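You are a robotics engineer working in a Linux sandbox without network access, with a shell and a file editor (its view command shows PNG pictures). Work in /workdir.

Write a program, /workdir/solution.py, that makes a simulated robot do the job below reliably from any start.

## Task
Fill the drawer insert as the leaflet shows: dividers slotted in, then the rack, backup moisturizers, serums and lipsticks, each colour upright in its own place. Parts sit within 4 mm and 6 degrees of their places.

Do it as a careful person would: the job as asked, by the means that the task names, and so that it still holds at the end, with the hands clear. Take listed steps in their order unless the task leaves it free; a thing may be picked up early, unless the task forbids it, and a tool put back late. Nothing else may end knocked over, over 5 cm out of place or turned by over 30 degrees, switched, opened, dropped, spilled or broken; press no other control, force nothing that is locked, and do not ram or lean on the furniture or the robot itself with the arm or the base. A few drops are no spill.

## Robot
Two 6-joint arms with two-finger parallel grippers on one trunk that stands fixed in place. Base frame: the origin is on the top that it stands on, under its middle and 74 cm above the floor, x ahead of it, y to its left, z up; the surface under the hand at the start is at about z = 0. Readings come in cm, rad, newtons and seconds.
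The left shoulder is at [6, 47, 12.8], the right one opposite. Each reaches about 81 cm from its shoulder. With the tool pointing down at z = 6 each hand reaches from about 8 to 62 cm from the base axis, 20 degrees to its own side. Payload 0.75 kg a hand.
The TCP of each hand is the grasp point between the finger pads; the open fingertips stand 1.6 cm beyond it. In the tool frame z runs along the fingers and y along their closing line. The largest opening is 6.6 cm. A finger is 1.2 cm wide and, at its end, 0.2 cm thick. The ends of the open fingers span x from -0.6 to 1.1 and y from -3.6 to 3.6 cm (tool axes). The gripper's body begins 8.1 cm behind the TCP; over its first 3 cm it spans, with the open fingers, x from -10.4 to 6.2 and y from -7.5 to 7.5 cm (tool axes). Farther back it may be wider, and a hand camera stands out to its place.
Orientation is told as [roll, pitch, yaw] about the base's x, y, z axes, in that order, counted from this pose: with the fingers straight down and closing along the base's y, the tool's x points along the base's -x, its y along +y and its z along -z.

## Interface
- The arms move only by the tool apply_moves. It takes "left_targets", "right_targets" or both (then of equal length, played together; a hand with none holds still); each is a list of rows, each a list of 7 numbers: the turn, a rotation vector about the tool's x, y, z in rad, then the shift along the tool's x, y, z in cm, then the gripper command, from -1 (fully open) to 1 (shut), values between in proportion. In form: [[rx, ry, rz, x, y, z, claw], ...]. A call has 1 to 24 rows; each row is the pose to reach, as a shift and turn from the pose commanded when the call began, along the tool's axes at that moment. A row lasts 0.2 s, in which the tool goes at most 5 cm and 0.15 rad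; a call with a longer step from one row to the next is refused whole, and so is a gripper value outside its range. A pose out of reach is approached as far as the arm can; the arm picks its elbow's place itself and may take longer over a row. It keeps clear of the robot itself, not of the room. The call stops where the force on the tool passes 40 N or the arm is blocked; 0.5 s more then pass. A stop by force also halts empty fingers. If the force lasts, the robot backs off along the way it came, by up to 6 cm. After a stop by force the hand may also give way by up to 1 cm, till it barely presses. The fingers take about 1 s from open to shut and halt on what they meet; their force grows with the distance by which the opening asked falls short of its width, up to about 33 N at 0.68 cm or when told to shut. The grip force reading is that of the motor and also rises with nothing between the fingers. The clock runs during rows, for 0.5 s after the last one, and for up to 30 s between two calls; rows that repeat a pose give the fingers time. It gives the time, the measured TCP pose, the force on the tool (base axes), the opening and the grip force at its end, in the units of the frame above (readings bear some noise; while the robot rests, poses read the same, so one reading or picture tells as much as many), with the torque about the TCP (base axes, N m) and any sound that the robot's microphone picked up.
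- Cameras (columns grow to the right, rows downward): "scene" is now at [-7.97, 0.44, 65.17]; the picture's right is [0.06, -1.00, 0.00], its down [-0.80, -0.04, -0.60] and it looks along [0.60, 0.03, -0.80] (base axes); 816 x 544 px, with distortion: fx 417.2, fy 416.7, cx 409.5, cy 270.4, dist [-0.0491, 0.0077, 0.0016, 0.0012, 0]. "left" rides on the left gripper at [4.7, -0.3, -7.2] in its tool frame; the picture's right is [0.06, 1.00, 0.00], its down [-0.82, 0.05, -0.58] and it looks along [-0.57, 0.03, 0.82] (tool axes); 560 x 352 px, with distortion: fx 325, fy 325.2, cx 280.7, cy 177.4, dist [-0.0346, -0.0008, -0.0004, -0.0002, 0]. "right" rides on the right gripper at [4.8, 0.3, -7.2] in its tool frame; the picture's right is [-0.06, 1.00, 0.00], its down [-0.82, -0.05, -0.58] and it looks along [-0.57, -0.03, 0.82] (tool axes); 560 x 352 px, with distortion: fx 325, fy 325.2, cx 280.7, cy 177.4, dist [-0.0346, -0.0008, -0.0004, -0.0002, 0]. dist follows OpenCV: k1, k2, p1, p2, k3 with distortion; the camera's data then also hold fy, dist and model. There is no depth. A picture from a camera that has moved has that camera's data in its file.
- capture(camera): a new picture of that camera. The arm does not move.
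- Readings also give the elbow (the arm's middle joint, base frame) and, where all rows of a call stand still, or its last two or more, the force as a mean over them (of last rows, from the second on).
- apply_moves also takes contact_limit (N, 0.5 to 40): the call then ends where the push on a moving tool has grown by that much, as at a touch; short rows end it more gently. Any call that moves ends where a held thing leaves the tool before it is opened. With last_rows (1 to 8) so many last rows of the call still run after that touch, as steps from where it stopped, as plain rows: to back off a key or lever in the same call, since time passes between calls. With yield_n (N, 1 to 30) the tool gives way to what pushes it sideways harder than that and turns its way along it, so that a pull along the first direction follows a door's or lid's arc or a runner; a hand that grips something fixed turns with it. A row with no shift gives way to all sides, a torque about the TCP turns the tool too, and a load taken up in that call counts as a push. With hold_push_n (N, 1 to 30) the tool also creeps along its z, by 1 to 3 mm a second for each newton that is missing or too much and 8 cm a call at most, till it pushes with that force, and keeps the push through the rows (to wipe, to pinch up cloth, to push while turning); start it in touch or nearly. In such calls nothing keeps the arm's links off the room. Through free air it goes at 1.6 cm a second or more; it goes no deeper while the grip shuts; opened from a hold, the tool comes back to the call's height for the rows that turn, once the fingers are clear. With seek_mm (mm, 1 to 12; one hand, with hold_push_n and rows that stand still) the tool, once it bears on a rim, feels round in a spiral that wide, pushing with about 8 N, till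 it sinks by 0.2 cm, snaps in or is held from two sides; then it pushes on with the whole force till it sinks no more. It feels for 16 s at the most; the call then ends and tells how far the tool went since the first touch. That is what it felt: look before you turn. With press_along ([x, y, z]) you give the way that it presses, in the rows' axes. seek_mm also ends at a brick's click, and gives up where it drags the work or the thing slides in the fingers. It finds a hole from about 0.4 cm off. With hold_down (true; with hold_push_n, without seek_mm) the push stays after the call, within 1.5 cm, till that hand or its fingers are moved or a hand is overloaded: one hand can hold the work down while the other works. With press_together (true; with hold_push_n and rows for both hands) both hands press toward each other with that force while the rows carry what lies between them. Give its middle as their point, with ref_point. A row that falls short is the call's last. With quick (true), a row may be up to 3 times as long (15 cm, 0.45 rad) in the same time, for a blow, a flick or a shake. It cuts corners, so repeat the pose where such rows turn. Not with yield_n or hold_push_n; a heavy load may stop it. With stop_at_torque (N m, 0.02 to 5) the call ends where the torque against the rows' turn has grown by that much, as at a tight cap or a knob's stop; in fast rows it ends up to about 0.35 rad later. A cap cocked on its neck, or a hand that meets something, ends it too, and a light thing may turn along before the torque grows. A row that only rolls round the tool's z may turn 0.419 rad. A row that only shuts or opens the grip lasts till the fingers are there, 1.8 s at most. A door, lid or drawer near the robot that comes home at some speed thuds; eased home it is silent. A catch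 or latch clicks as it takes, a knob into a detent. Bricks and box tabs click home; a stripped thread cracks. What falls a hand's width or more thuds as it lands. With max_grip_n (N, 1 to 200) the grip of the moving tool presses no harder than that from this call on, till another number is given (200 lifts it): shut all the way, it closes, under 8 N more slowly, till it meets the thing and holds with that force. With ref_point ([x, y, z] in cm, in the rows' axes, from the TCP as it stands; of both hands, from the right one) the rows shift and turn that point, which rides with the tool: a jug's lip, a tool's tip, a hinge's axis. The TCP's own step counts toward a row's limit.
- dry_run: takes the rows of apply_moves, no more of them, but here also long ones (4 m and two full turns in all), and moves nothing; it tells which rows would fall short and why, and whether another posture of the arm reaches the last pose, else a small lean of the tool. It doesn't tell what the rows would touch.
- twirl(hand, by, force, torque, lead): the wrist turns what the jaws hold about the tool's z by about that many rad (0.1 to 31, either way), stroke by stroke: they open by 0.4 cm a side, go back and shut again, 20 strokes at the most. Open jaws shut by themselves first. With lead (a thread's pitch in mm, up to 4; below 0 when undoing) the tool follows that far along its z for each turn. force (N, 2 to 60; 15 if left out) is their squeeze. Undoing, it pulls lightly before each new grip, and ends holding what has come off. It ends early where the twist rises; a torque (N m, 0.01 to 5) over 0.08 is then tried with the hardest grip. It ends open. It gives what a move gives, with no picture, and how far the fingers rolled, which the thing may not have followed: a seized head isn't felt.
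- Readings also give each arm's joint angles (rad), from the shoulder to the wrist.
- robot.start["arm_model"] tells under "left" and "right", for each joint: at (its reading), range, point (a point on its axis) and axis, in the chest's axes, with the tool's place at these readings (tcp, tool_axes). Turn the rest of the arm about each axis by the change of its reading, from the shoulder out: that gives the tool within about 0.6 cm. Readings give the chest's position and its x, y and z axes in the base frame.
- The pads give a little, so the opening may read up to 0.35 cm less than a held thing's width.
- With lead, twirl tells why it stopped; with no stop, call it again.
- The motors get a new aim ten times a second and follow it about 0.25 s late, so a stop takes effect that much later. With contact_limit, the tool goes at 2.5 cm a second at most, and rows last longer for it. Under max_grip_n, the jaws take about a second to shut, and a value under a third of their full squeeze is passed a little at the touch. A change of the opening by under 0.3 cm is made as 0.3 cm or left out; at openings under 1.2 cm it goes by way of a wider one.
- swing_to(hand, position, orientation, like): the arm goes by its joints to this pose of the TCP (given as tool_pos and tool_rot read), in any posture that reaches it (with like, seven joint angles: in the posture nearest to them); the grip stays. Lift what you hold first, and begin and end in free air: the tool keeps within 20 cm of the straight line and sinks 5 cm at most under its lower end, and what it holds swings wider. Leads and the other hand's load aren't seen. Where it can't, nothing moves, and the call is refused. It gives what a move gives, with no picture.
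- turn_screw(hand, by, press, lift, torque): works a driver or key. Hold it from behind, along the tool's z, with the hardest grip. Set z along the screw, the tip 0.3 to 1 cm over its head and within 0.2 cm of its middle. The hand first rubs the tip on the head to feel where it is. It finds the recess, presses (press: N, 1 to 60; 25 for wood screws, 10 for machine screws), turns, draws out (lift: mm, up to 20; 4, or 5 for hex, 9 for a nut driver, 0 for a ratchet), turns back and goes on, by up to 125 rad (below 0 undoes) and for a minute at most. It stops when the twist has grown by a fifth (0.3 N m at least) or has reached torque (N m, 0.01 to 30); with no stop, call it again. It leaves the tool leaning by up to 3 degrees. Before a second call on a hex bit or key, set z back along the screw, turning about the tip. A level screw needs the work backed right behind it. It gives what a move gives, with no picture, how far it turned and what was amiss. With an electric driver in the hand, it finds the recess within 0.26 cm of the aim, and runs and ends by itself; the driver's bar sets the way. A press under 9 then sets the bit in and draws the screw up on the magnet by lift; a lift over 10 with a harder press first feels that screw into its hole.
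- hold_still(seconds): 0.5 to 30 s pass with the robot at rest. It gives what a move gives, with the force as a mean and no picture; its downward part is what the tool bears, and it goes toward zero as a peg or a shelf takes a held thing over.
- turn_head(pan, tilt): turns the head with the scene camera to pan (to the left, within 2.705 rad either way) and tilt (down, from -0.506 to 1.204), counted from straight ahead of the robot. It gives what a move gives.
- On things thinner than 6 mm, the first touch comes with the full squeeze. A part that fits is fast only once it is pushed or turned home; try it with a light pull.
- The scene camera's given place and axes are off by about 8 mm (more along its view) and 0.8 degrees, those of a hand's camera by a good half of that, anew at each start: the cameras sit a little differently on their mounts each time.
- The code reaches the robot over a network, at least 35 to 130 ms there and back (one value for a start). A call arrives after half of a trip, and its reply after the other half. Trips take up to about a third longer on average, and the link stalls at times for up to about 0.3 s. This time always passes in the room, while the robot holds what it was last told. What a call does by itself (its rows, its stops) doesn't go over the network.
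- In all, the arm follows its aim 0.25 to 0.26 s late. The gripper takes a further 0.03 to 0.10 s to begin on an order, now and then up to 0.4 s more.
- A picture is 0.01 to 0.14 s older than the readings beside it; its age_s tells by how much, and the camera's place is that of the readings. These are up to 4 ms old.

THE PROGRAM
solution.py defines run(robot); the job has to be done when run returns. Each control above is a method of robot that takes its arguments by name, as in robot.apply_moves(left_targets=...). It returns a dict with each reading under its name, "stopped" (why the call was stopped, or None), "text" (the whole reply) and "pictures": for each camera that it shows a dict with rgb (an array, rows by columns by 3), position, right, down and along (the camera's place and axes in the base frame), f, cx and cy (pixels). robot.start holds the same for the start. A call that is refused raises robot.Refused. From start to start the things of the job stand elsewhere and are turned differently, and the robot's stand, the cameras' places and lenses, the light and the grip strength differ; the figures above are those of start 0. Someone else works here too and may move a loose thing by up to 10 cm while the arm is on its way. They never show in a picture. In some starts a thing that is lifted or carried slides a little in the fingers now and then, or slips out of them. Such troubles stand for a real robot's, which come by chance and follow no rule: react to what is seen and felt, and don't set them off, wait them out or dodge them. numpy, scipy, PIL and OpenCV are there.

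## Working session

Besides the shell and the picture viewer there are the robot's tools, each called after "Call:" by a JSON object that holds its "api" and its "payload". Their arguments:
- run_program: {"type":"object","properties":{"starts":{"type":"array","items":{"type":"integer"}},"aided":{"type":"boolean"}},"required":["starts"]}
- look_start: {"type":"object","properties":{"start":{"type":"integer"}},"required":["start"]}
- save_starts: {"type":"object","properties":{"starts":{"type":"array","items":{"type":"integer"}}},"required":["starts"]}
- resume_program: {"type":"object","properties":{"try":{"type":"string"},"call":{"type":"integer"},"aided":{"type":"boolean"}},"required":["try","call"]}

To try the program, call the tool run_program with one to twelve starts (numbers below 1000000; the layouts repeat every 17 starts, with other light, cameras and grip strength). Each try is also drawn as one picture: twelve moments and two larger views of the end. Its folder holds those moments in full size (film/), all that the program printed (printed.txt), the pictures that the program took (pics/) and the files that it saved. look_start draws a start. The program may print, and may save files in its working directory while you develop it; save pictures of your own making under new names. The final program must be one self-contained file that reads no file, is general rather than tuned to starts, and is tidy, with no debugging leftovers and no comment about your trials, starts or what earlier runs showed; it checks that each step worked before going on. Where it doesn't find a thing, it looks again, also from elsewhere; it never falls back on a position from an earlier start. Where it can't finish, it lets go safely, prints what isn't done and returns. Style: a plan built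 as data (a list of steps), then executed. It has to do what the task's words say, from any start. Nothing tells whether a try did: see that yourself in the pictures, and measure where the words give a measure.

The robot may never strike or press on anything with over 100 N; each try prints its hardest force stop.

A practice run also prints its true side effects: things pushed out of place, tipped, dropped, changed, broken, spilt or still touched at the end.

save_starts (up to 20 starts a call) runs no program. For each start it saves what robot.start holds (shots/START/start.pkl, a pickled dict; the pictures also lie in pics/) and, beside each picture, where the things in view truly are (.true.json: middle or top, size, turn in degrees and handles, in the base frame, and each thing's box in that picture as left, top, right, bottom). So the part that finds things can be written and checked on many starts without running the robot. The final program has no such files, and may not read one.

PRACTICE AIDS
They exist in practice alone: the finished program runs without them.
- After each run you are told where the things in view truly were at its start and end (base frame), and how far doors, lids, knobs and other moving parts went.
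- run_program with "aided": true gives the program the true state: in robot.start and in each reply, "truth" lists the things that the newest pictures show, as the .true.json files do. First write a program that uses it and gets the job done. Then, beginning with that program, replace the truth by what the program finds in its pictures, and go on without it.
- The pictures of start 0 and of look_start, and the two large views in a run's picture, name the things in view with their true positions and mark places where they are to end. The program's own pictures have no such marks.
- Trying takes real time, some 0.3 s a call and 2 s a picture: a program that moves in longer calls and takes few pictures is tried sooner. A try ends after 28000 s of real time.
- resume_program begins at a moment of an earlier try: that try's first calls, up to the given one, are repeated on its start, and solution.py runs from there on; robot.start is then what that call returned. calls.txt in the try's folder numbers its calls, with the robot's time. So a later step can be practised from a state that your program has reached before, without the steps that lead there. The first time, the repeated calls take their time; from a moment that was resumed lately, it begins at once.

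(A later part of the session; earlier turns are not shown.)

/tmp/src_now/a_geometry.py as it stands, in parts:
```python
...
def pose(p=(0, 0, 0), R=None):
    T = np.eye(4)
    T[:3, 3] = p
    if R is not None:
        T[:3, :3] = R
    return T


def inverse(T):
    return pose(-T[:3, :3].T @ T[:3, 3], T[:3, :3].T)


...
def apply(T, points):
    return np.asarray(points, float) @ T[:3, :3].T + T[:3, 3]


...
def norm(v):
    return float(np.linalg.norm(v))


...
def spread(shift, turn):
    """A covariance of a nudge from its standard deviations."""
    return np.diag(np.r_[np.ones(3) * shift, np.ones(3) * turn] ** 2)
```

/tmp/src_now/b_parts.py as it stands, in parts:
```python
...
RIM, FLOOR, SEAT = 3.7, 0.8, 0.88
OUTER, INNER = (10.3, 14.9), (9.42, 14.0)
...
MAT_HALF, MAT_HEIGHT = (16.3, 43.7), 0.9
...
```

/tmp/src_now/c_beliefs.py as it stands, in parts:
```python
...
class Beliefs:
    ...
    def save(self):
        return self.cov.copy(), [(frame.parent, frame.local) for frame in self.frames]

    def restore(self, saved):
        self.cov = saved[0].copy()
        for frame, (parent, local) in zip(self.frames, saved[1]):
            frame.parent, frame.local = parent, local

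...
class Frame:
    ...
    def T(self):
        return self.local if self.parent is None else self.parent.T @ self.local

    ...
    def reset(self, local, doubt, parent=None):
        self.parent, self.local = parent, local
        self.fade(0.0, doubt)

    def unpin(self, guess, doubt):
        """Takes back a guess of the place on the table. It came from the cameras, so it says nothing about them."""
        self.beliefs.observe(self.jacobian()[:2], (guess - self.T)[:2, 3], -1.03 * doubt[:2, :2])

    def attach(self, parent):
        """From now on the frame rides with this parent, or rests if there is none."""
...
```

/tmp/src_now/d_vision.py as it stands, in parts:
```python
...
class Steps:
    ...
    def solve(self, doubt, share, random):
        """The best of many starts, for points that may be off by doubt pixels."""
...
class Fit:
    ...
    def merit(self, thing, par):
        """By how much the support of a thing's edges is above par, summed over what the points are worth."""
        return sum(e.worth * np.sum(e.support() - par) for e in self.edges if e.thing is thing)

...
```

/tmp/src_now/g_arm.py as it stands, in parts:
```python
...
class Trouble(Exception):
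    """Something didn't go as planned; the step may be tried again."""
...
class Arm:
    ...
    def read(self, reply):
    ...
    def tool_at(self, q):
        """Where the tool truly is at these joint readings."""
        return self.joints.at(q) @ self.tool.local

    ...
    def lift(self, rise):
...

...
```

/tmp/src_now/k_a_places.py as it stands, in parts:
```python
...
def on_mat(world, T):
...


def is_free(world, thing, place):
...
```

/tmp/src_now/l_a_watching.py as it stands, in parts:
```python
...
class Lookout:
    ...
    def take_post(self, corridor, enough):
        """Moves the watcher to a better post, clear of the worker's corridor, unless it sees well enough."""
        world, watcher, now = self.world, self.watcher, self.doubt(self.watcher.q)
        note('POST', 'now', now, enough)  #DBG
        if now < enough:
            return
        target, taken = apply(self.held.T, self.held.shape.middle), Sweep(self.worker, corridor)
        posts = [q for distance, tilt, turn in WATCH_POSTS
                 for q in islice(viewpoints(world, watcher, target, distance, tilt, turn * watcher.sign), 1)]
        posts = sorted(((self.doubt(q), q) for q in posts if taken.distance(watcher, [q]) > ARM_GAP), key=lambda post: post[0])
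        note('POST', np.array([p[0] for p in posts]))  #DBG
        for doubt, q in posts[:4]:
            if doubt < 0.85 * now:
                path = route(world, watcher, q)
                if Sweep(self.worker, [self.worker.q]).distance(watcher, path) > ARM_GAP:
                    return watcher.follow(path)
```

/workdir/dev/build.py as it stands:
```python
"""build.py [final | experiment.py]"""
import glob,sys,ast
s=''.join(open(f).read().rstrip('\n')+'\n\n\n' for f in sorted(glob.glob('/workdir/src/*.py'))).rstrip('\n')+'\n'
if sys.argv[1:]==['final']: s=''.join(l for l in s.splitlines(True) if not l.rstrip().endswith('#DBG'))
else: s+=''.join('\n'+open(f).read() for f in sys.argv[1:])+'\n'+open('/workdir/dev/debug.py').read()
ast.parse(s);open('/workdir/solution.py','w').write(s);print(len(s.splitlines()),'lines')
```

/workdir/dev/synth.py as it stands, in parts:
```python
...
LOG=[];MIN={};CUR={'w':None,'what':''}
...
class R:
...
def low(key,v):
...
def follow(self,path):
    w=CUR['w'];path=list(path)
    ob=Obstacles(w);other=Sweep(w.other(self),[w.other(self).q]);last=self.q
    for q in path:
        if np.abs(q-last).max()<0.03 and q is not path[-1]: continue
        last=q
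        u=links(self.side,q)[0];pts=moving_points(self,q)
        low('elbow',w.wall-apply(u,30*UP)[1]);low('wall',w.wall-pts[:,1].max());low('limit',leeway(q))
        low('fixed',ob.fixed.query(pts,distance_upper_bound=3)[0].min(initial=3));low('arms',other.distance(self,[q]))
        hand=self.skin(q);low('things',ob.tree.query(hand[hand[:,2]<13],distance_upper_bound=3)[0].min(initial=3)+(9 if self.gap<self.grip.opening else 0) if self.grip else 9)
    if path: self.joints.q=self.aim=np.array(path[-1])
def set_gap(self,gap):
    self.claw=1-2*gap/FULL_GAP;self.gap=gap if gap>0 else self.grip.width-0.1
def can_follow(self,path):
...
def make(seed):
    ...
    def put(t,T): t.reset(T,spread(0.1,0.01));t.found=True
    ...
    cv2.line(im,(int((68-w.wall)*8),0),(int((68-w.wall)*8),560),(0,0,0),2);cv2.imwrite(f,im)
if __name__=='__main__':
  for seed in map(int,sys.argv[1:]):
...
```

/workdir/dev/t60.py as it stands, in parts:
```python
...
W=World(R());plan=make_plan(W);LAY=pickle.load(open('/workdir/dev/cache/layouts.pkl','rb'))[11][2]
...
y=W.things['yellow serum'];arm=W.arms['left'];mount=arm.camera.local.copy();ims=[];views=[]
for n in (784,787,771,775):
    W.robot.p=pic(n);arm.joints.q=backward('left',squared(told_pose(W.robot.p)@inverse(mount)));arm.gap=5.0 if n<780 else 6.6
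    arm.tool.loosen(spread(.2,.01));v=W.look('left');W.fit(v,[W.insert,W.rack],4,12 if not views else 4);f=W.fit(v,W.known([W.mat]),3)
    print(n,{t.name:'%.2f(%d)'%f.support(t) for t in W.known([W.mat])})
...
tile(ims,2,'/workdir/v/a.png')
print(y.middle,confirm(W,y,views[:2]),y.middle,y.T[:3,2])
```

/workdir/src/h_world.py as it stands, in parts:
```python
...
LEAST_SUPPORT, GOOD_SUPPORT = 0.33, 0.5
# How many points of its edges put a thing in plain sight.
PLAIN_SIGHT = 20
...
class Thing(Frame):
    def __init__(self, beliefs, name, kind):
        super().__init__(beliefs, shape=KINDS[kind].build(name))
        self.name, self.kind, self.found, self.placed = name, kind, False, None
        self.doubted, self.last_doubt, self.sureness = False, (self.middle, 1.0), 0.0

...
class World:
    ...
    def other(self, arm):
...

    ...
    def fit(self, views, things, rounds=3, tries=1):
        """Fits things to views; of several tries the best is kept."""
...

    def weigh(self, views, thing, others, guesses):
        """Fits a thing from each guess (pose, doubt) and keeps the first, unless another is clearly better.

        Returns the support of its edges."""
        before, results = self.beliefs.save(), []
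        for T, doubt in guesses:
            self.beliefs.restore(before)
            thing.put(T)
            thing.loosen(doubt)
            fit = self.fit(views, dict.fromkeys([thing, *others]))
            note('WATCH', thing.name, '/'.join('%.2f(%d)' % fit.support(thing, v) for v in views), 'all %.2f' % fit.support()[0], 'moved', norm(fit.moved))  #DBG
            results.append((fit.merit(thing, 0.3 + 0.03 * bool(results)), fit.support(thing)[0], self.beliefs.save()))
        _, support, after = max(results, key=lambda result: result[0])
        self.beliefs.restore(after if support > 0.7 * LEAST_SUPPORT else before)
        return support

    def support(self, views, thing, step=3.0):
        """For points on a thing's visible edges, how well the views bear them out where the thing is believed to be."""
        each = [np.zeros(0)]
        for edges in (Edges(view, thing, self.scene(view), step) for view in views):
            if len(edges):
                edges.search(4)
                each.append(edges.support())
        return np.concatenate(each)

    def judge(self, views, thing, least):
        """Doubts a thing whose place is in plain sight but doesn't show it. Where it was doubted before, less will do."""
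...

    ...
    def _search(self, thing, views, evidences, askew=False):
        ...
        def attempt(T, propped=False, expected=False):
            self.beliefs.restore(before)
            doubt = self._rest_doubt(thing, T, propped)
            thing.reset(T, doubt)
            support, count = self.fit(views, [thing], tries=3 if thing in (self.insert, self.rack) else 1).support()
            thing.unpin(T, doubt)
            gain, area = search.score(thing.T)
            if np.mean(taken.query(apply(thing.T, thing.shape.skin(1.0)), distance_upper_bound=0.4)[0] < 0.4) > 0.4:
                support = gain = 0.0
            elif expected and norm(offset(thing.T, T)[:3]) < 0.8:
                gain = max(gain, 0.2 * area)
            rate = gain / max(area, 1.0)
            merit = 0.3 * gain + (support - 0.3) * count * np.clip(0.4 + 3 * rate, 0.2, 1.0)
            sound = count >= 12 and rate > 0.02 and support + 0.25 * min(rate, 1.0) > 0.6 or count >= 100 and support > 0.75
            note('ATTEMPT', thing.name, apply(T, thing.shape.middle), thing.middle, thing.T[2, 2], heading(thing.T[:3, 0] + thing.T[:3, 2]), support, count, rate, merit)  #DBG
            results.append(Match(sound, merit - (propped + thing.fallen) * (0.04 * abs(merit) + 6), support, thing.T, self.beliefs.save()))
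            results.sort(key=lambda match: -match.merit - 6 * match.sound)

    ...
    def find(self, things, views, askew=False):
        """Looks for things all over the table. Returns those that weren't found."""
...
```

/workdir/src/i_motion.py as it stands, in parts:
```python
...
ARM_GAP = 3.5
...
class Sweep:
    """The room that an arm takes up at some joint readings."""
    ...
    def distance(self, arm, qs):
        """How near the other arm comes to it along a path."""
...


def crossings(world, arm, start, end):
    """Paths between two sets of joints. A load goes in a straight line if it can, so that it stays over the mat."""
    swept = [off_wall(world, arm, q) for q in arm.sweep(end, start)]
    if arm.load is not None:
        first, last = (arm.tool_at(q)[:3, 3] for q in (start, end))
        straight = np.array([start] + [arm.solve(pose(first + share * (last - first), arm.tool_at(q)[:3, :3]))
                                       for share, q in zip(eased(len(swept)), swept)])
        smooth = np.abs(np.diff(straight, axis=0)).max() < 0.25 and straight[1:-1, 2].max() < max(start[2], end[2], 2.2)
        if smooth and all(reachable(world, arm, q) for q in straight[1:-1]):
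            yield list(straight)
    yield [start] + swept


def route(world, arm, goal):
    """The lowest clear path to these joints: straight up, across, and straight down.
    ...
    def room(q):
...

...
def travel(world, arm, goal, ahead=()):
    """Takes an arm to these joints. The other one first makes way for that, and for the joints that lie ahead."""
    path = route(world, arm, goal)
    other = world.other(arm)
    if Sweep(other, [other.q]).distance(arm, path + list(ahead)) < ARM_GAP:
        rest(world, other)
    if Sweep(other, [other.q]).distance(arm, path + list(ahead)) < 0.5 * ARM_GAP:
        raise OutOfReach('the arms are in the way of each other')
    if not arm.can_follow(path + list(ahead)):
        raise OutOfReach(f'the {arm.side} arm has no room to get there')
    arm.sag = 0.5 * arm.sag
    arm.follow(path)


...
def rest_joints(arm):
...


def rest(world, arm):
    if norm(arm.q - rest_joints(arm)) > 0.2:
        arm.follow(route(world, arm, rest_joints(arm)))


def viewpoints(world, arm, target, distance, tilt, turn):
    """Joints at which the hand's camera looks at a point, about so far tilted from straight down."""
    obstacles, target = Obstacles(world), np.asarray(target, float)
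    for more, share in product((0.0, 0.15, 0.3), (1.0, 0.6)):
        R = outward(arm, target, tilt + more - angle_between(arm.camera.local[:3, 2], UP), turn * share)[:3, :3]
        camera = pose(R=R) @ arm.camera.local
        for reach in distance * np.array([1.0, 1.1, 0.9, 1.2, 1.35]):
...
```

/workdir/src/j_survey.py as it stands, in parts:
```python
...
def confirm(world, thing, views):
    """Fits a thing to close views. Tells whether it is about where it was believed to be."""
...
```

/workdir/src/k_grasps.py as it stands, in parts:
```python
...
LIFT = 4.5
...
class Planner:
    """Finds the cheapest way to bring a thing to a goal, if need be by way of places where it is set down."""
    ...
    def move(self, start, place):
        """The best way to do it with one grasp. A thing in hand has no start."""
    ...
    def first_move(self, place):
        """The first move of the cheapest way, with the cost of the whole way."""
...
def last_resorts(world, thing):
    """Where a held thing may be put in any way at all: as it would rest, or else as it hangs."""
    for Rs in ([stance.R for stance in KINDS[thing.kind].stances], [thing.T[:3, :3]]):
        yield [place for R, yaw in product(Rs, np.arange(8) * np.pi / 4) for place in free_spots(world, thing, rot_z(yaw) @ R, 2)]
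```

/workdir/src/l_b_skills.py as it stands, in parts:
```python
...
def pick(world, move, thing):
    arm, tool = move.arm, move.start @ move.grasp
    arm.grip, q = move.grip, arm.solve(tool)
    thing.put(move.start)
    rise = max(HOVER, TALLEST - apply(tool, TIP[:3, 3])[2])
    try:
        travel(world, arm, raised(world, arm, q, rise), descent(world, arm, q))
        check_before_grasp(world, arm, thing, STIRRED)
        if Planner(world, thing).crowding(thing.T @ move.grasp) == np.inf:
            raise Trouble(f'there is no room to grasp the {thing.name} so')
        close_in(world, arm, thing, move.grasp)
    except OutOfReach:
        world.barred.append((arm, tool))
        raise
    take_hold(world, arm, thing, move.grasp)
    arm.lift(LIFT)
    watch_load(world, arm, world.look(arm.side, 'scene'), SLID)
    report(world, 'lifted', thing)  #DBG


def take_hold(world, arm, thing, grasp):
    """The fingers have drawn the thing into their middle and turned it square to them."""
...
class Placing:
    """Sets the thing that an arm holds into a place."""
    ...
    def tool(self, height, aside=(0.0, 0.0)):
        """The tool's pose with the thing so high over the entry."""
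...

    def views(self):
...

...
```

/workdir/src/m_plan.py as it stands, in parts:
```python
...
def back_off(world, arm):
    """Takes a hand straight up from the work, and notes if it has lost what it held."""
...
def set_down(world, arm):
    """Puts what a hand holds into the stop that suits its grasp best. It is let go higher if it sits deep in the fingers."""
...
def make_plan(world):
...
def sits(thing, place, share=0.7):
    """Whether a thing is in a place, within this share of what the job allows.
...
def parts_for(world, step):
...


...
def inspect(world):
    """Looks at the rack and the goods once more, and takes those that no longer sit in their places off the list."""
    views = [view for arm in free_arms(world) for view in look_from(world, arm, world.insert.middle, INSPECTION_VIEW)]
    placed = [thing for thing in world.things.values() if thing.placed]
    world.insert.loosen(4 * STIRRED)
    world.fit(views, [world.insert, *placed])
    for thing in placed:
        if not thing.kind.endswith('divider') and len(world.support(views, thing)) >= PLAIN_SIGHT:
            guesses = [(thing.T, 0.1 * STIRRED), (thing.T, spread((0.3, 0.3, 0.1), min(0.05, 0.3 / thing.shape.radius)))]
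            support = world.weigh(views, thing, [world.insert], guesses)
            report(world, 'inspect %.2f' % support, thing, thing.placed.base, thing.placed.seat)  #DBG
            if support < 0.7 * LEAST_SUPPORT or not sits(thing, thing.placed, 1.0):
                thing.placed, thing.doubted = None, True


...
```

```bash
cd /workdir; export OMP_NUM_THREADS=1; grep -n "HOLE_FLOOR\|^FLOOR\|SEAT =\|FLOOR,\|INNER" src/b_*.py | head; grep -n "shade" src/*.py | head; python3 - <<'E'
def sub(f,a,b):
    s=open(f).read();assert s.count(a)==1,(f,a,s.count(a));open(f,'w').write(s.replace(a,b))
f='src/h_world.py'
sub(f,'''# How many points of its edges put''','''# The share of their usual support that the edges of goods get in the dark between the insert's walls.
CELL_CLARITY = 0.75
# How many points of its edges put''')
sub(f,'''    def weigh(self, views''','''    def clarity(self, thing):
        """The share of the usual support that a thing's edges can get where it is."""
        foot = apply(inverse(self.insert.T), thing.T[:3, 3])
        in_cell = thing.kind in ('jar', 'serum') and np.all(np.abs(foot) < (*INNER, FLOOR + 1.0))
        return CELL_CLARITY if in_cell else 1.0

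    def weigh(self, views''')
sub(f,'''            results.append((fit.merit(thing, 0.3 + 0.03 * bool(results)), fit.support(thing)[0], self.beliefs.save()))''',
'''            merit, support = fit.merit(thing, 0.3 + 0.03 * bool(results)), fit.support(thing)[0] / self.clarity(thing)
            results.append((merit, support, self.beliefs.save()))''')
sub(f,'''        return np.concatenate(each)

''','''        return np.concatenate(each) / self.clarity(thing)

''')
sub(f,'''            thing.unpin(T, doubt)
''','''            support /= self.clarity(thing)
            thing.unpin(T, doubt)
''')
sub('src/m_plan.py','if support < 0.7 * LEAST_SUPPORT or','if support < LEAST_SUPPORT or')
E
grep -h "REPORT inspect.*rack" runs/02[67]_*/notes.txt runs/036_*/notes.txt | cut -c1-40 | tr '\n' ' '; cat src/e_finding.py | sed -n 95,237p
```

```text
src/b_parts.py:3:RIM, FLOOR, SEAT = 3.7, 0.8, 0.88
src/b_parts.py:4:OUTER, INNER = (10.3, 14.9), (9.42, 14.0)
src/b_parts.py:9:RACK_HALF, RACK_HEIGHT, HOLE_PITCH, HOLE_FLOOR = (13.8, 2.32), 4.1, 5.2, 1.33
src/b_parts.py:19:    (X, Y), (x, y), tall, deep = OUTER, INNER, (0.07, RIM), (FLOOR, RIM + PAINT)
src/e_finding.py:51:        shade = np.outer(~np.isin(np.arange(len(TONES)), GROUNDS), [0.4 * SIDE_SHADE, 0, 0])
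src/e_finding.py:52:        centre, scale = TONES - shade, np.hypot(TONE_SPREADS, shade)
src/e_finding.py:77:        """Little is lost where it may be in the shade or bear a white label; nothing is gained where another fits better."""
src/e_finding.py:80:            shade = np.clip(-miss[:, 0], 0, DEEPEST_SHADE)
src/e_finding.py:81:            miss += np.outer(shade, [1, 0.4 * TONES[material, 1], 0.4 * TONES[material, 2]])
[1113] REPORT inspect 0.54 rack off seat [998] REPORT inspect 0.55 rack off seat  [1143] REPORT inspect 0.55 rack off seat [487] REPORT inspect 0.71 rack off seat  [490] REPORT inspect 0.72 rack off seat  [1026] REPORT inspect 0.53 rack off seat [1042] REPORT inspect 0.55 rack off seat [1030] REPORT inspect 0.49 rack off seat [943] REPORT inspect 0.51 rack off seat  [1180] REPORT inspect 0.53 rack off seat [1002] REPORT inspect 0.52 rack off seat [1222] REPORT inspect 0.54 rack off seat [1137] REPORT inspect 0.48 rack off seat [1107] REPORT inspect 0.52 rack off seat [1238] REPORT inspect 0.54 rack off seat [1144] REPORT inspect 0.54 rack off seat [1105] REPORT inspect 0.56 rack off seat [1009] REPORT inspect 0.43 rack off seat [979] REPORT inspect 0.47 rack off seat          pixels, depth = self.view.project(points)
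        column, row = np.moveaxis(np.clip(np.rint(pixels / self.STEP), 0, np.array(self.grid[::-1]) - 1).astype(int), -1, 0)
        at = row * self.grid[1] + column
        seen = self.view.shows(pixels, depth, 0) & (np.linalg.norm(points - self.eye, axis=-1) < self.depth[at] + 1.0)
        return np.mean(self._gain_at(materials, at) * seen, 1)

    def exact(self, placed):
        """The gain over the part of a shape that is in sight, and that part's area (cm2)."""
        depth, material, _, _ = cast([placed], self.eye, self.rays)
        at = np.flatnonzero(depth < self.depth + 0.3)
        area = (depth[at] * self.STEP / self.view.focal[0]) ** 2 * (self.rays[at] @ self.view.T[:3, 2]) ** 3
        return np.array([area @ self._gain_at(material[at], at), area.sum()])

    def dismiss(self, material, placed):
        """Takes away what speaks for a material around a shape that was not borne out."""
        covered = np.uint8(cast([placed], self.eye, self.rays)[0] < self.depth + 1.0).reshape(self.grid)
        gain = self.gain(material)
        np.minimum(gain, 0.0, out=gain, where=cv2.dilate(covered, np.ones((7, 7))).ravel() > 0)


class Search:
    """The poses at which a shape at rest explains the most. Guesses are rows of x, y and yaw."""

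    def __init__(self, shape, kind, evidences, ground, random):
        self.shape, self.kind, self.evidences, self.ground, self.random = shape, kind, evidences, ground, random
        self.points, self.materials = shape.filling(int(np.clip(50 * shape.radius, 300, 2000)), random)
        self.main = np.bincount(self.materials).argmax()
        self.dismiss([])

    def dismiss(self, poses):
        """Searches anew, leaving out what these poses explain."""
        for evidence, T in product(self.evidences, poses):
            evidence.dismiss(self.main, Placed(self.shape, T))
        self.poses = sorted((T for stance in self.kind.stances for T in self._best(stance)), key=lambda T: -self.score(T)[0])

    def score(self, T):
        return sum(e.exact(Placed(self.shape, T)) for e in self.evidences)

    def _spread(self, stance, guesses, points):
        """Where points of the shape lie for each guess."""
        local = (points - self.shape.middle) @ stance.R.T
        c, s = np.cos(guesses[:, 2:]), np.sin(guesses[:, 2:])
        level = self.ground(guesses[:, :2])[:, None] + stance.lift + (stance.R @ self.shape.middle)[2]
        return np.stack([guesses[:, :1] + c * local[..., 0] - s * local[..., 1],
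                         guesses[:, 1:2] + s * local[..., 0] + c * local[..., 1], level + local[..., 2]], -1)

    def _seeds(self, stance, evidence, count):
        """Guesses that put some point of the shape on a pixel of its main colour; small patches get their share."""
        gain = np.maximum(cv2.blur(evidence.gain(self.main).reshape(evidence.grid), (3, 2)), 0)
        weight = (gain ** 2 / (cv2.blur(gain, (21, 21)) + 0.3)).ravel() * np.isin(evidence.material, GROUNDS + (MATERIAL['wood'],)) + 1e-9
        rays = evidence.rays[self.random.choice(len(weight), count, p=weight / weight.sum())]
        points = self.random.choice(self.points[self.materials == self.main], count)[:, None]
        guesses = np.c_[np.zeros((count, 2)), self.random.uniform(-np.pi, np.pi, count)]
        for _ in range(2):
            at = self._spread(stance, guesses, points)[:, 0]
            reach = (at[:, 2:] - evidence.eye[2]) / np.minimum(rays[:, 2:], -0.05)
            guesses[:, :2] += (evidence.eye + reach * rays - at)[:, :2]
        return guesses

    def _merits(self, points):
        inside = np.all((points[..., :2] > WORK_AREA[0]) & (points[..., :2] < WORK_AREA[1]), (1, 2))
        return np.where(inside, sum(e.rough(points, self.materials[:points.shape[1]]) for e in self.evidences), -np.inf)

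    def _rough(self, stance, guesses, count):
        return self._merits(self._spread(stance, guesses, self.points[:count]))

    def _distinct(self, stance, guesses, merits, count, apart):
        chosen, turns = [], self.kind.turns if stance is UPRIGHT else 1
        for _ in range(count):
            best = int(np.argmax(merits))
            if chosen and merits[best] == -np.inf:
                break
            chosen.append(guesses[best])
            gap = guesses - guesses[best]
            merits = np.where((np.hypot(gap[:, 0], gap[:, 1]) < apart) & (np.abs(wrap(gap[:, 2] * turns)) < 0.6), -np.inf, merits)
        return np.array(chosen)

    def _improved(self, stance, guesses, share, count):
        """Tries random steps along the shape's own axes, and keeps the best for each guess."""
        extent = np.abs(stance.R @ (self.shape.high - self.shape.low))[:2]
        steps = self.random.normal(size=(len(guesses), 24, 3)) * share * np.r_[extent + 3, (extent.min() + 3) / self.shape.radius]
        steps *= np.eye(4, 3, dtype=bool)[np.arange(24) % 4] | (np.arange(24)[:, None] % 4 == 3)
        steps *= 0.15 ** self.random.random((len(guesses), 24, 1))
        steps[:, 0] = 0
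        c, s = np.cos(guesses[:, 2:]), np.sin(guesses[:, 2:])
        along, across, turn = np.moveaxis(steps, -1, 0)
        tries = guesses[:, None] + np.stack([c * along - s * across, s * along + c * across, turn], -1)
        merits = self._rough(stance, tries.reshape(-1, 3), count).reshape(len(guesses), -1)
        return tries[np.arange(len(guesses)), merits.argmax(1)], merits.max(1)

    def _polished(self, T):
        """Moves a pose step by step to where its true outline explains the most."""
        merit = self.score(T)[0]
        for _ in range(4):
            around = [shifted(T, (x, y, 0.0)) for x, y in product((-0.5, 0.0, 0.5), repeat=2) if x or y]
            merits = [self.score(other)[0] for other in around]
            if max(merits) <= merit:
                break
            T, merit = around[int(np.argmax(merits))], max(merits)
        return T

    def askew(self, T):
        """A pose near this one that explains more, for a shape that may lean on other things."""
        local, size = self.points[:300] - self.shape.middle, self.shape.radius
        turns = np.clip(size / np.maximum(np.abs(local).max(0)[[1, 2, 0]], np.abs(local).max(0)[[2, 0, 1]]), 0, 3) * 2.5 / size
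        middles, Rs = np.tile(apply(T, self.shape.middle), (4, 1)), np.tile(T[:3, :3], (4, 1, 1))
        for share in np.geomspace(1.0, 0.08, 12):
            steps = self.random.normal(size=(len(Rs), 40, 6)) * share * np.r_[1.5, 1.5, 1.5, turns]
            steps[:, 0] = 0
            middles = (middles[:, None] + steps[..., :3]).reshape(-1, 3)
            Rs = np.repeat(Rs, 40, 0) @ Rotation.from_rotvec(steps[..., 3:].reshape(-1, 3)).as_matrix()
            points = middles[:, None] + local @ Rs.transpose(0, 2, 1)
            sunk = np.maximum(self.ground(points[..., :2].reshape(-1, 2)).reshape(len(Rs), -1) - points[..., 2], 0).max(1)
            best = np.argsort(sunk - self._merits(points))[:4]
            middles, Rs = middles[best], Rs[best]
        return pose(middles[0], Rs[0]) @ pose(-self.shape.middle)

    def twins(self, T):
        """Poses that are easily taken for this one: turned end for end, or for the rack upright and moved on by one hole."""
        if MATERIAL['hole'] in self.materials:
            if T[2, 2] > 0.5:
                return [T @ pose((s * HOLE_PITCH, 0, 0)) for s in (1, -1)]
            middle = apply(T, self.shape.middle)[None, :2]
            upright = pose(np.r_[middle[0], self.ground(middle)], rot_z(heading(T[:3, 0])))
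            return [upright, *self.twins(upright)]
        if T[2, 2] < 0.5:
            pivot = pose(apply(T, (0, 0, self.points[self.materials == self.main, 2].max() / 2)))
            return [pivot @ pose(R=rot_z(np.pi)) @ inverse(pivot) @ T]
        return [T @ pose(R=rot_z(np.pi))] if self.kind.turns == 1 else []

    def _best(self, stance):
        few, width = len(self.points) // 5, (self.shape.high - self.shape.low)[:2].min()
        apart = max(min(0.5 * self.shape.radius, 2.5), 0.4 * width)
        guesses = np.concatenate([self._seeds(stance, e, 2400 // len(self.evidences)) for e in self.evidences])
        merits = self._rough(stance, guesses, few)
        for kept, count, shares in ((16, few, (0.5, 0.5, 0.4, 0.3, 0.2)), (4, len(self.points), (0.3, 0.3, 0.2, 0.2, 0.1, 0.1))):
            guesses = self._distinct(stance, guesses, merits, kept, apart)
            for share in shares:
                guesses, merits = self._improved(stance, guesses, share, count)
        guesses = self._distinct(stance, guesses, merits, 3, 0.6 * apart)
        origins = self._spread(stance, guesses, np.zeros((1, 3)))[:, 0]
        poses = [pose(p, rot_z(yaw) @ stance.R) for p, yaw in zip(origins, guesses[:, 2])]
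        return poses if self.kind.turns else [self._polished(T) for T in poses]
```

```bash
cd /workdir; export OMP_NUM_THREADS=1; sed -i 's/if support < LEAST_SUPPORT or/if support < 0.9 * LEAST_SUPPORT or/' src/m_plan.py; python3 - <<'E'
s=open('dev/t60.py').read()
s=s.replace("for n in (784,787,771,775):\n","for n in (784,787,771,775):\n    [f.attach(None) for f in W.beliefs.frames if f.parent is arm.camera]\n")
s=s[:s.index("print(y.middle,confirm")]+'''
B=W.beliefs.save()
print('confirm',y.middle,confirm(W,y,views[:2]),y.middle,y.T[:3,2]);W.beliefs.restore(B)
for v in views[2:]:
    W.judge([v],y,1.2*LEAST_SUPPORT);print('judge',y.doubted,W.support([v],y).mean())
print('find',W.find([y],views[:2],askew=True),y.middle,y.doubted);W.beliefs.restore(B);y.found=True
for s in plan[12:14]:
    t=parts_for(W,s)[0];t.reset(s.place.seat,spread(.08,.004),W.insert);t.found=True
    print('absent',t.name,confirm(W,t,views[:2]),W.support(views[:2],t).mean());t.found=False;W.beliefs.restore(B)
    print('find absent',W.find([t],views[:2],askew=True),t.middle);t.found=False;W.beliefs.restore(B)
'''
open('dev/t60.py','w').write(s)
E
python3 dev/t60.py | tail -n +9 | cut -c1-200 | grep -v ATTEMPT;  cat /tmp/s1.log /tmp/s2.log | grep -v "no clear way" | cut -c1-260 | grep -v " ok \[\]" ; cat /tmp/s1.log /tmp/s2.log | grep -c SEED
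```

```text
   WATCH yellow serum 0.47(87)/0.44(87) all 0.52 moved 2.4606848707680347
   WATCH yellow serum 0.47(87)/0.42(88) all 0.52 moved 1.87846097640735
confirm [39.505  0.724  6.291] True [39.512  0.708  6.293] [-0.014  0.017  1.   ]
judge False 0.4965484883037144
judge False 0.4637675374610252
   SEARCH yellow serum True [39.493  0.748  6.241] tilt 0 sup 0.57 [ 51.  -6.  -8. -14. -14. -15.]
find [] [39.493  0.748  6.241] False
   WATCH black serum 0.22(89)/0.24(100) all 0.50 moved 2.9113821383319003
   WATCH black serum 0.17(99)/0.26(99) all 0.49 moved 1.9989975835770561
absent black serum False 0.3080528029213364
   SEARCH black serum False [0.    0.    4.535] tilt 0 sup 0.41 [  8.   4.   3.   1.  -1.  -2.  -3.  -3.  -3.  -3.  -6.  -6.  -7.  -7.  -9.  -9. -10. -10. -11. -12. -12. -15. -16. -18.]
find absent [<__main__.Thing object at 0x7f28f9e62b10>] [0.    0.    4.535]
   WATCH brown serum 0.19(36)/0.09(35) all 0.52 moved 2.9829711995810677
   WATCH brown serum 0.26(35)/0.23(41) all 0.52 moved 2.254599056798599
absent brown serum False 0.23296400279586194
   SEARCH brown serum False [0.    0.    4.535] tilt 0 sup 0.00 [ 0.  0.  0.  0.  0. -2. -3. -5. -5. -6. -7. -7. -7. -8.]
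find absent [<__main__.Thing object at 0x7f28f9b54870>] [0.    0.    4.535]
33
```

```bash
cd /workdir; export OMP_NUM_THREADS=1; python3 - <<'E'
def sub(f,a,b):
    s=open(f).read();assert s.count(a)==1,(f,a,s.count(a));open(f,'w').write(s.replace(a,b))
sub('src/m_plan.py','''            if support < 0.9 * LEAST_SUPPORT or not sits(thing, thing.placed, 1.0):''','''            gone = thing is not world.rack and support < 1.15 * LEAST_SUPPORT
            if gone or not sits(thing, thing.placed, 1.0):''')
E
cp -r src bak/src_023; sleep 500;  cat /tmp/s1.log /tmp/s2.log | grep -v "no clear way" | cut -c1-260 | grep -v " ok \[\]" ; cat /tmp/s1.log /tmp/s2.log | grep -c SEED; grep -h SEED /tmp/s1.log /tmp/s2.log | awk '{print $2,$8,$9}' | tr '\n' ';'; pgrep -f synth.py
```

```text
49
18 20 59;20 21 60;22 22 62;24 23 83;26 20 63;28 23 83;30 23 77;32 23 72;34 21 64;36 22 73;38 23 76;40 23 82;42 23 73;44 22 68;46 22 75;48 22 70;50 21 73;52 20 67;54 21 67;56 23 75;58 21 79;60 23 81;62 26 101;64 24 79;66 20 58;21 21 69;23 22 70;25 24 78;27 22 78;29 23 80;31 24 88;33 22 62;35 22 83;37 23 81;39 20 58;41 24 79;43 27 98;45 21 56;47 25 97;49 22 77;51 21 82;53 22 68;55 20 54;57 22 72;59 22 76;61 23 76;63 21 70;65 22 70;67 22 72;
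```

```bash
cd /workdir; export OMP_NUM_THREADS=1; python3 - <<'E'
s=open('dev/synth.py').read()
s=s.replace("    w=CUR['w'];path=list(path)\n","    w=CUR['w'];path=list(path);stop=len(path)>2 and RND.random()<float(os.environ.get('STOP',0))\n    if stop: path=path[:RND.integers(1,len(path))]\n")
s=s.replace("    if path: self.joints.q=self.aim=np.array(path[-1])\n","    if path: self.joints.q=self.aim=np.array(path[-1])\n    if stop: raise Trouble('stop in '+'<'.join(f.name for f in traceback.extract_stack()[-2:-6:-1]))\n")
s=s.replace("LOG=[];","RND=np.random.default_rng(int(sys.argv[1]));LOG=[];")
open('dev/synth.py','w').write(s)
E
(STOP=0.04 POST=1 python3 dev/synth.py 15 4 10 70 72 74 > /tmp/s1.log 2>&1 &) ; (STOP=0.04 python3 dev/synth.py 7 12 16 71 73 75 77 > /tmp/s2.log 2>&1 &); sleep 575; cat /tmp/s1.log /tmp/s2.log | grep -v "no clear way\|stop in" | cut -c1-260
```

```text
SEED 15 base 15 ok [] moves 27 111 s {'elbow': 5.0, 'wall': 2.57, 'limit': 0.0, 'fixed': 1.5, 'things': 0.2, 'arms': 0.66}
   LOW arms (0.66, 'short divider', 'rest<travel<pick<transfer')
SEED 4 base 4 ok [] moves 28 114 s {'elbow': 5.0, 'wall': 3.14, 'limit': 0.16, 'fixed': 2.27, 'things': 0.25, 'arms': 3.31}
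SEED 10 base 10 ok [] moves 35 161 s {'elbow': 5.0, 'wall': 4.62, 'limit': 0.14, 'fixed': 2.61, 'things': 0.6, 'arms': 0.58}
   LOW arms (0.58, 'short divider', 'rest<travel<pick<transfer')
SEED 70 base 13 ok [] moves 29 136 s {'elbow': 6.88, 'wall': 6.51, 'limit': 0.07, 'fixed': 2.7, 'things': 0.51, 'arms': 0.62}
   LOW arms (0.62, 'short divider', 'rest<travel<pick<transfer')
SEED 7 base 7 ok [] moves 32 86 s {'elbow': 7.07, 'wall': 3.25, 'limit': 0.12, 'fixed': 1.43, 'things': 0.47, 'arms': 4.35}
SEED 12 base 12 ok [] moves 29 99 s {'elbow': 5.78, 'wall': 3.37, 'limit': 0.02, 'fixed': 2.13, 'things': 0.6, 'arms': 5.33}
SEED 16 base 16 ok [] moves 28 94 s {'elbow': 5.0, 'wall': 2.36, 'limit': 0.16, 'fixed': 1.77, 'things': 0.45, 'arms': 6.13}
SEED 71 base 4 ok [] moves 34 100 s {'elbow': 4.54, 'wall': 1.56, 'limit': 0.0, 'fixed': 2.41, 'things': 0.6, 'arms': 4.32}
SEED 73 base 4 ok [] moves 24 63 s {'elbow': 5.0, 'wall': 4.28, 'limit': 0.16, 'fixed': 2.45, 'things': 0.6, 'arms': 4.02}
SEED 75 base 13 ok [] moves 31 95 s {'elbow': 5.0, 'wall': 2.8, 'limit': 0.15, 'fixed': 2.7, 'things': 0.6, 'arms': 4.18}
```

```bash
cd /workdir; export OMP_NUM_THREADS=1; pkill -f synth.py; python3 - <<'E'
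s=open('dev/synth.py').read()
s=s.replace("low('arms',other.distance(self,[q]))\n","dist=other.distance(self,[q]);low('arms',dist)\n        if dist<2.5: print('     NEAR %.2f'%dist,CUR['what'],self.side,self.tool_at(q)[:3,3],'from',self.tool.T[:3,3],'start dist %.2f'%other.distance(self,[self.q]),'other',w.other(self).tool.T[:3,3],'<'.join(f.name for f in traceback.extract_stack()[-2:-6:-1]),flush=True)\n")
open('dev/synth.py','w').write(s)
E
(POST=1 timeout 400 python3 dev/synth.py 15 10 0 > /tmp/s1.log 2>&1 &) ; POST=1 timeout 400 python3 dev/synth.py 70 4 11 > /tmp/s2.log 2>&1; sleep 20; cat /tmp/s1.log /tmp/s2.log | grep -v "no clear way\|stop in" | cut -c1-260
```

```text
     NEAR 2.46 short divider left [34.495  1.707 12.571] from [34.495  1.707  9.679] start dist 4.16 other [44.493 -9.738 14.089] rest<travel<pick<transfer
     NEAR 1.75 short divider left [34.96   2.719 13.431] from [34.495  1.707  9.679] start dist 4.16 other [44.493 -9.738 14.089] rest<travel<pick<transfer
     NEAR 0.66 short divider left [35.771  4.801 15.094] from [34.495  1.707  9.679] start dist 4.16 other [44.493 -9.738 14.089] rest<travel<pick<transfer
     NEAR 1.34 short divider left [36.689  8.043 17.441] from [34.495  1.707  9.679] start dist 4.16 other [44.493 -9.738 14.089] rest<travel<pick<transfer
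SEED 15 base 15 ok [] moves 21 92 s {'elbow': 5.0, 'wall': 2.57, 'limit': 0.0, 'fixed': 1.5, 'things': 0.2, 'arms': 0.66}
   LOW arms (0.66, 'short divider', 'rest<travel<pick<transfer')
     NEAR 2.16 short divider left [36.527  3.701 12.571] from [36.527  3.701  9.656] start dist 3.93 other [46.32  -7.865 14.065] rest<travel<pick<transfer
     NEAR 0.58 short divider left [37.464  6.722 15.049] from [36.527  3.701  9.656] start dist 3.93 other [46.32  -7.865 14.065] rest<travel<pick<transfer
     NEAR 1.41 short divider left [38.067  9.86  17.354] from [36.527  3.701  9.656] start dist 3.93 other [46.32  -7.865 14.065] rest<travel<pick<transfer
SEED 10 base 10 ok [] moves 21 113 s {'elbow': 5.0, 'wall': 4.62, 'limit': 0.14, 'fixed': 2.61, 'things': 0.6, 'arms': 0.58}
   LOW arms (0.58, 'short divider', 'rest<travel<pick<transfer')
     NEAR 2.14 short divider left [36.853  3.6   12.57 ] from [36.853  3.6    9.657] start dist 3.91 other [46.578 -8.02  14.066] rest<travel<pick<transfer
     NEAR 0.56 short divider left [37.777  6.624 15.071] from [36.853  3.6    9.657] start dist 3.91 other [46.578 -8.02  14.066] rest<travel<pick<transfer
     NEAR 1.44 short divider left [38.365  9.767 17.396] from [36.853  3.6    9.657] start dist 3.91 other [46.578 -8.02  14.066] rest<travel<pick<transfer
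SEED 0 base 0 ok [] moves 21 110 s {'elbow': 5.0, 'wall': 3.5, 'limit': 0.16, 'fixed': 1.95, 'things': 0.6, 'arms': 0.56}
   LOW arms (0.56, 'short divider', 'rest<travel<pick<transfer')
     NEAR 2.19 short divider left [36.335  3.632 12.573] from [36.335  3.632  9.665] start dist 3.97 other [46.16  -7.914 14.075] rest<travel<pick<transfer
     NEAR 0.62 short divider left [37.293  6.656 15.048] from [36.335  3.632  9.665] start dist 3.97 other [46.16  -7.914 14.075] rest<travel<pick<transfer
     NEAR 1.39 short divider left [37.915  9.797 17.349] from [36.335  3.632  9.665] start dist 3.97 other [46.16  -7.914 14.075] rest<travel<pick<transfer
SEED 70 base 13 ok [] moves 21 96 s {'elbow': 6.88, 'wall': 6.51, 'limit': 0.07, 'fixed': 2.7, 'things': 0.51, 'arms': 0.62}
   LOW arms (0.62, 'short divider', 'rest<travel<pick<transfer')
SEED 4 base 4 ok [] moves 20 90 s {'elbow': 5.0, 'wall': 3.47, 'limit': 0.16, 'fixed': 2.27, 'things': 0.25, 'arms': 3.26}
     NEAR 2.49 short divider left [36.607  6.241 15.034] from [35.555  3.198  9.68 ] start dist 6.31 other [ 47.37  -10.832  15.723] rest<travel<pick<transfer
SEED 11 base 11 ok [] moves 21 117 s {'elbow': 8.42, 'wall': 6.0, 'limit': 0.08, 'fixed': 2.25, 'things': 0.6, 'arms': 2.49}
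```

```bash
cd /workdir; export OMP_NUM_THREADS=1; python3 - <<'E'
def sub(f,a,b):
    s=open(f).read();assert s.count(a)==1,(f,a,s.count(a));open(f,'w').write(s.replace(a,b))
f='src/i_motion.py'
sub(f,'''def crossings(world''','''def apart(world, arm, path):
    """How near an arm comes to the other one along a path."""
    other = world.other(arm)
    return Sweep(other, [other.q]).distance(arm, path)


def crossings(world''')
sub(f,'''    other = world.other(arm)
    if Sweep(other, [other.q]).distance(arm, path + list(ahead)) < ARM_GAP:
        rest(world, other)
    if Sweep(other, [other.q]).distance(arm, path + list(ahead)) < 0.5 * ARM_GAP:
''','''    if apart(world, arm, path + list(ahead)) < ARM_GAP:
        rest(world, world.other(arm))
        path = route(world, arm, goal)
    if apart(world, arm, path + list(ahead)) < 0.5 * ARM_GAP:
''')
sub(f,'''def rest(world, arm):
    if norm(arm.q - rest_joints(arm)) > 0.2:
        arm.follow(route(world, arm, rest_joints(arm)))
''','''def rest(world, arm):
    """Takes an arm out of the way. If it would brush past the other one, that goes first where it has more room."""
    if norm(arm.q - rest_joints(arm)) > 0.2:
        path, other = route(world, arm, rest_joints(arm)), world.other(arm)
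        gap = apart(world, arm, path)
        if gap < 0.7 * ARM_GAP:
            way_out = route(world, other, rest_joints(other))
            if apart(world, other, way_out) > gap:
                other.follow(way_out)
        arm.follow(path)
''')
sub('src/l_a_watching.py','if Sweep(self.worker, [self.worker.q]).distance(watcher, path) > ARM_GAP:','if apart(world, watcher, path) > ARM_GAP:')
E
grep -n "rest(" src/*.py
(POST=1 timeout 560 python3 dev/synth.py 15 10 0 12 7 > /tmp/s1.log 2>&1 &) ; STOP=0.04 POST=1 timeout 560 python3 dev/synth.py 70 4 11 16 > /tmp/s2.log 2>&1; sleep 10; cat /tmp/s1.log /tmp/s2.log | grep -v "no clear way\|stop in" | cut -c1-260
```

```text
src/i_motion.py:131:        rest(world, world.other(arm))
src/i_motion.py:150:def rest(world, arm):
src/j_survey.py:38:    rest(world, arm)
src/j_survey.py:58:        rest(world, arm)
SEED 15 base 15 ok [] moves 21 102 s {'elbow': 5.0, 'wall': 2.57, 'limit': 0.0, 'fixed': 1.5, 'things': 0.2, 'arms': 4.16}
SEED 10 base 10 ok [] moves 21 114 s {'elbow': 5.0, 'wall': 4.62, 'limit': 0.14, 'fixed': 2.61, 'things': 0.6, 'arms': 2.91}
SEED 0 base 0 ok [] moves 21 115 s {'elbow': 5.0, 'wall': 3.5, 'limit': 0.16, 'fixed': 1.95, 'things': 0.6, 'arms': 2.92}
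SEED 12 base 12 ok [] moves 22 117 s {'elbow': 5.48, 'wall': 3.37, 'limit': 0.02, 'fixed': 2.13, 'things': 0.6, 'arms': 3.04}
SEED 7 base 7 ok [] moves 22 108 s {'elbow': 6.73, 'wall': 3.25, 'limit': 0.09, 'fixed': 1.43, 'things': 0.47, 'arms': 2.92}
rack: there is no place to set the rack down
rack: there is no place to set the rack down
rack: there is no place to set the rack down
rack: there is no place to set the rack down
rack: there is no place to set the rack down
rack: there is no place to set the rack down
rack: there is no place to set the rack down
rack: there is no place to set the rack down
rack: there is no place to set the rack down
rack: there is no place to set the rack down
rack: there is no place to set the rack down
there is no place to set the rack down
SEED 70 base 13 ok [] moves 31 241 s {'elbow': 6.88, 'wall': 6.51, 'limit': 0.07, 'fixed': 2.7, 'things': 0.51, 'arms': 3.78}
SEED 4 base 4 ok [] moves 30 136 s {'elbow': 5.0, 'wall': 3.47, 'limit': 0.16, 'fixed': 2.27, 'things': 0.25, 'arms': 3.26}
     NEAR 2.49 short divider left [36.607  6.241 15.034] from [35.555  3.198  9.68 ] start dist 6.31 other [ 47.37  -10.832  15.723] rest<travel<pick<transfer
     NEAR 2.46 green jar right [44.472 -5.139 12.761] from [45.461 -5.206 11.381] start dist 3.20 other [46.036 10.9   15.237] approach<settle<line_up<enter
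SEED 11 base 11 ok [] moves 33 159 s {'elbow': 8.42, 'wall': 6.0, 'limit': 0.08, 'fixed': 2.25, 'things': 0.6, 'arms': 2.46}
```

```bash
cd /workdir; export OMP_NUM_THREADS=1; cat > dev/t61.py <<'E'
"""is there a place to set the rack down?"""
src=open('/workdir/dev/synth.py').read();exec(src[:src.index("if __name__")])
for seed in map(int,sys.argv[1:]):
    t0=time.time();w,k=make(seed);plan=make_plan(w)
    w.insert.put(pose(np.r_[np.maximum(w.insert.T[0,3],39.3),w.insert.T[1,3],MAT_HEIGHT]))
    for s in plan[:5]:
        t=parts_for(w,s)[0];t.reset(s.place.seat,spread(.08,.004),w.insert);t.placed=s.place
    m=Planner(w,w.rack).first_move(plan[5].place)
    if not m.arm: print(seed,'no move');continue
    try:
        pick(w,m,w.rack);travel(w,m.arm,m.arm.solve(Placing(w,m.arm,m.place).tool(1.6)));back_off(w,m.arm);set_down(w,m.arm);print(seed,'ok',w.rack.middle,'up %.1f'%w.rack.T[2,2],'%.0f s'%(time.time()-t0),flush=True)
    except Trouble as e: print(seed,e,'%.0f s'%(time.time()-t0),flush=True)
E
(python3 dev/t61.py $(seq 0 2 16) 70 72 > /tmp/s1.log 2>&1 &) ; python3 dev/t61.py $(seq 1 2 16) 71 73 75 > /tmp/s2.log 2>&1; sleep 15; cat /tmp/s1.log /tmp/s2.log
```

```text
0 ok [ 14.5   -19.      2.075] up 1.0 2 s
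2 ok [13.    12.5    2.075] up 1.0 2 s
4 ok [13.     5.     2.075] up 1.0 3 s
6 ok [13.     6.5    2.075] up 1.0 2 s
8 ok [ 13.    -14.5     2.075] up 1.0 2 s
10 ok [ 13.    -17.5     2.075] up 1.0 2 s
12 ok [14.5   -5.5    2.075] up 1.0 2 s
14 ok [14.5    0.5    2.075] up 1.0 3 s
16 ok [ 14.5   -19.      2.075] up 1.0 2 s
70 there is no place to set the rack down 11 s
72 ok [13.     0.5    2.075] up 1.0 3 s
1 ok [ 13.    -10.      2.075] up 1.0 2 s
3 ok [ 13.    -13.      2.075] up 1.0 2 s
5 no move
7 ok [ 13.    -10.      2.075] up 1.0 2 s
9 ok [13.    12.5    2.075] up 1.0 2 s
11 ok [ 23.5   -23.5     2.975] up 1.0 2 s
13 ok [13.     3.5    2.075] up 1.0 2 s
15 there is no place to set the rack down 11 s
71 ok [ 13.    -16.      2.075] up 1.0 3 s
73 ok [14.5    5.     2.075] up 1.0 3 s
75 ok [13.     0.5    2.075] up 1.0 3 s
```

```bash
cd /workdir; export OMP_NUM_THREADS=1; python3 - <<'E'
def sub(f,a,b):
    s=open(f).read();assert s.count(a)==1,(f,a,s.count(a));open(f,'w').write(s.replace(a,b))
sub('src/k_grasps.py','''    """Where a held thing may be put in any way at all: as it would rest, or else as it hangs."""
''','''    """Where a held thing may be put in any way at all: back where it came from, as it would rest, or else as it hangs."""
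    if is_free(world, thing, thing.origin):
        yield [thing.origin]
''')
sub('src/h_world.py','''        self.name, self.kind, self.found, self.placed = name, kind, False, None
''','''        self.name, self.kind, self.found, self.origin, self.placed = name, kind, False, None, None
''')
sub('src/l_b_skills.py','''    thing.put(move.start)
''','''    thing.put(move.start)
''')
sub('src/l_b_skills.py','''    take_hold(world, arm, thing, move.grasp)
    arm.lift(LIFT)
''','''    thing.origin = thing.origin or on_mat(world, thing.T)
    take_hold(world, arm, thing, move.grasp)
    arm.lift(LIFT)
''')
E
python3 dev/t61.py 15 70; grep -n "take_hold\|\.load = \|load, " src/*.py dev/x_*.py dev/debug.py | head -20
```

```text
15 ok [ 21.065 -32.759   3.136] up 1.0 3 s
70 ok [ 26.444 -28.597   2.975] up 1.0 4 s
src/g_arm.py:39:        self.aim, self.sag, self.claw, self.load, self.grip = self.q, np.zeros(6), -1.0, None, None
src/l_b_skills.py:78:    take_hold(world, arm, thing, move.grasp)
src/l_b_skills.py:84:def take_hold(world, arm, thing, grasp):
src/l_b_skills.py:87:    arm.load = thing
src/l_b_skills.py:107:    thing, others = arm.load, nearby(world, arm.load)
src/l_b_skills.py:207:        arm.load = None
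src/l_b_skills.py:237:    thing, taker = giver.load, world.other(giver)
src/l_b_skills.py:249:    giver.load = None
src/l_b_skills.py:250:    take_hold(world, taker, thing, grasp)
src/m_plan.py:16:        arm.load.doubted, arm.load = True, None
```

```bash
cd /workdir; export OMP_NUM_THREADS=1; cp -r src bak/src_024; (STOP=0.05 POST=1 timeout 575 python3 dev/synth.py 80 82 84 86 > /tmp/s1.log 2>&1 &) ; STOP=0.05 POST=1 timeout 575 python3 dev/synth.py 5 81 83 85 > /tmp/s2.log 2>&1; cat /tmp/s1.log /tmp/s2.log | grep -v "no clear way\|stop in" | cut -c1-260
```

```text
SEED 80 base 4 ok [] moves 27 120 s {'elbow': 5.0, 'wall': 4.06, 'limit': 0.16, 'fixed': 2.47, 'things': 0.6, 'arms': 3.26}
SEED 82 base 15 ok [] moves 38 149 s {'elbow': 5.0, 'wall': 1.9, 'limit': 0.09, 'fixed': 2.64, 'things': 0.2, 'arms': 3.55}
     NEAR 2.49 short divider right [38.604 -2.196 13.951] from [38.937 -1.741  9.826] start dist 5.13 other [32.091 11.146 14.134] back_off<recover<do_step<<genexpr>
     NEAR 2.16 short divider right [38.518 -2.312 14.326] from [38.937 -1.741  9.826] start dist 5.13 other [32.091 11.146 14.134] back_off<recover<do_step<<genexpr>
SEED 84 base 13 ok [] moves 32 159 s {'elbow': 6.06, 'wall': 5.28, 'limit': 0.07, 'fixed': 2.18, 'things': 0.57, 'arms': 2.16}
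SEED 5 base 5 ok [] moves 35 144 s {'elbow': 6.23, 'wall': 4.85, 'limit': 0.16, 'fixed': 1.66, 'things': 0.42, 'arms': 2.79}
     NEAR 1.75 short divider right [38.181 -2.259 14.674] from [38.468 -1.864 10.174] start dist 5.15 other [31.954 11.06  14.124] back_off<recover<do_step<<genexpr>
     NEAR 2.38 short divider left [32.31  12.105 14.623] from [31.954 11.06  14.124] start dist 2.09 other [38.181 -2.259 14.674] rest<travel<carry<run
SEED 81 base 1 ok [] moves 38 159 s {'elbow': 5.63, 'wall': 3.96, 'limit': 0.11, 'fixed': 0.81, 'things': 0.47, 'arms': 1.75}
SEED 83 base 15 ok [] moves 42 177 s {'elbow': 5.43, 'wall': 2.27, 'limit': 0.14, 'fixed': 2.3, 'things': 0.2, 'arms': 2.87}
```

```bash
cd /workdir; export OMP_NUM_THREADS=1; pkill -f synth.py; python3 dev/build.py final; python3 dev/unused.py; cp solution.py bak/final_024.py
```

```text
2835 lines
const _ 164
const _ 165
long lines []
```

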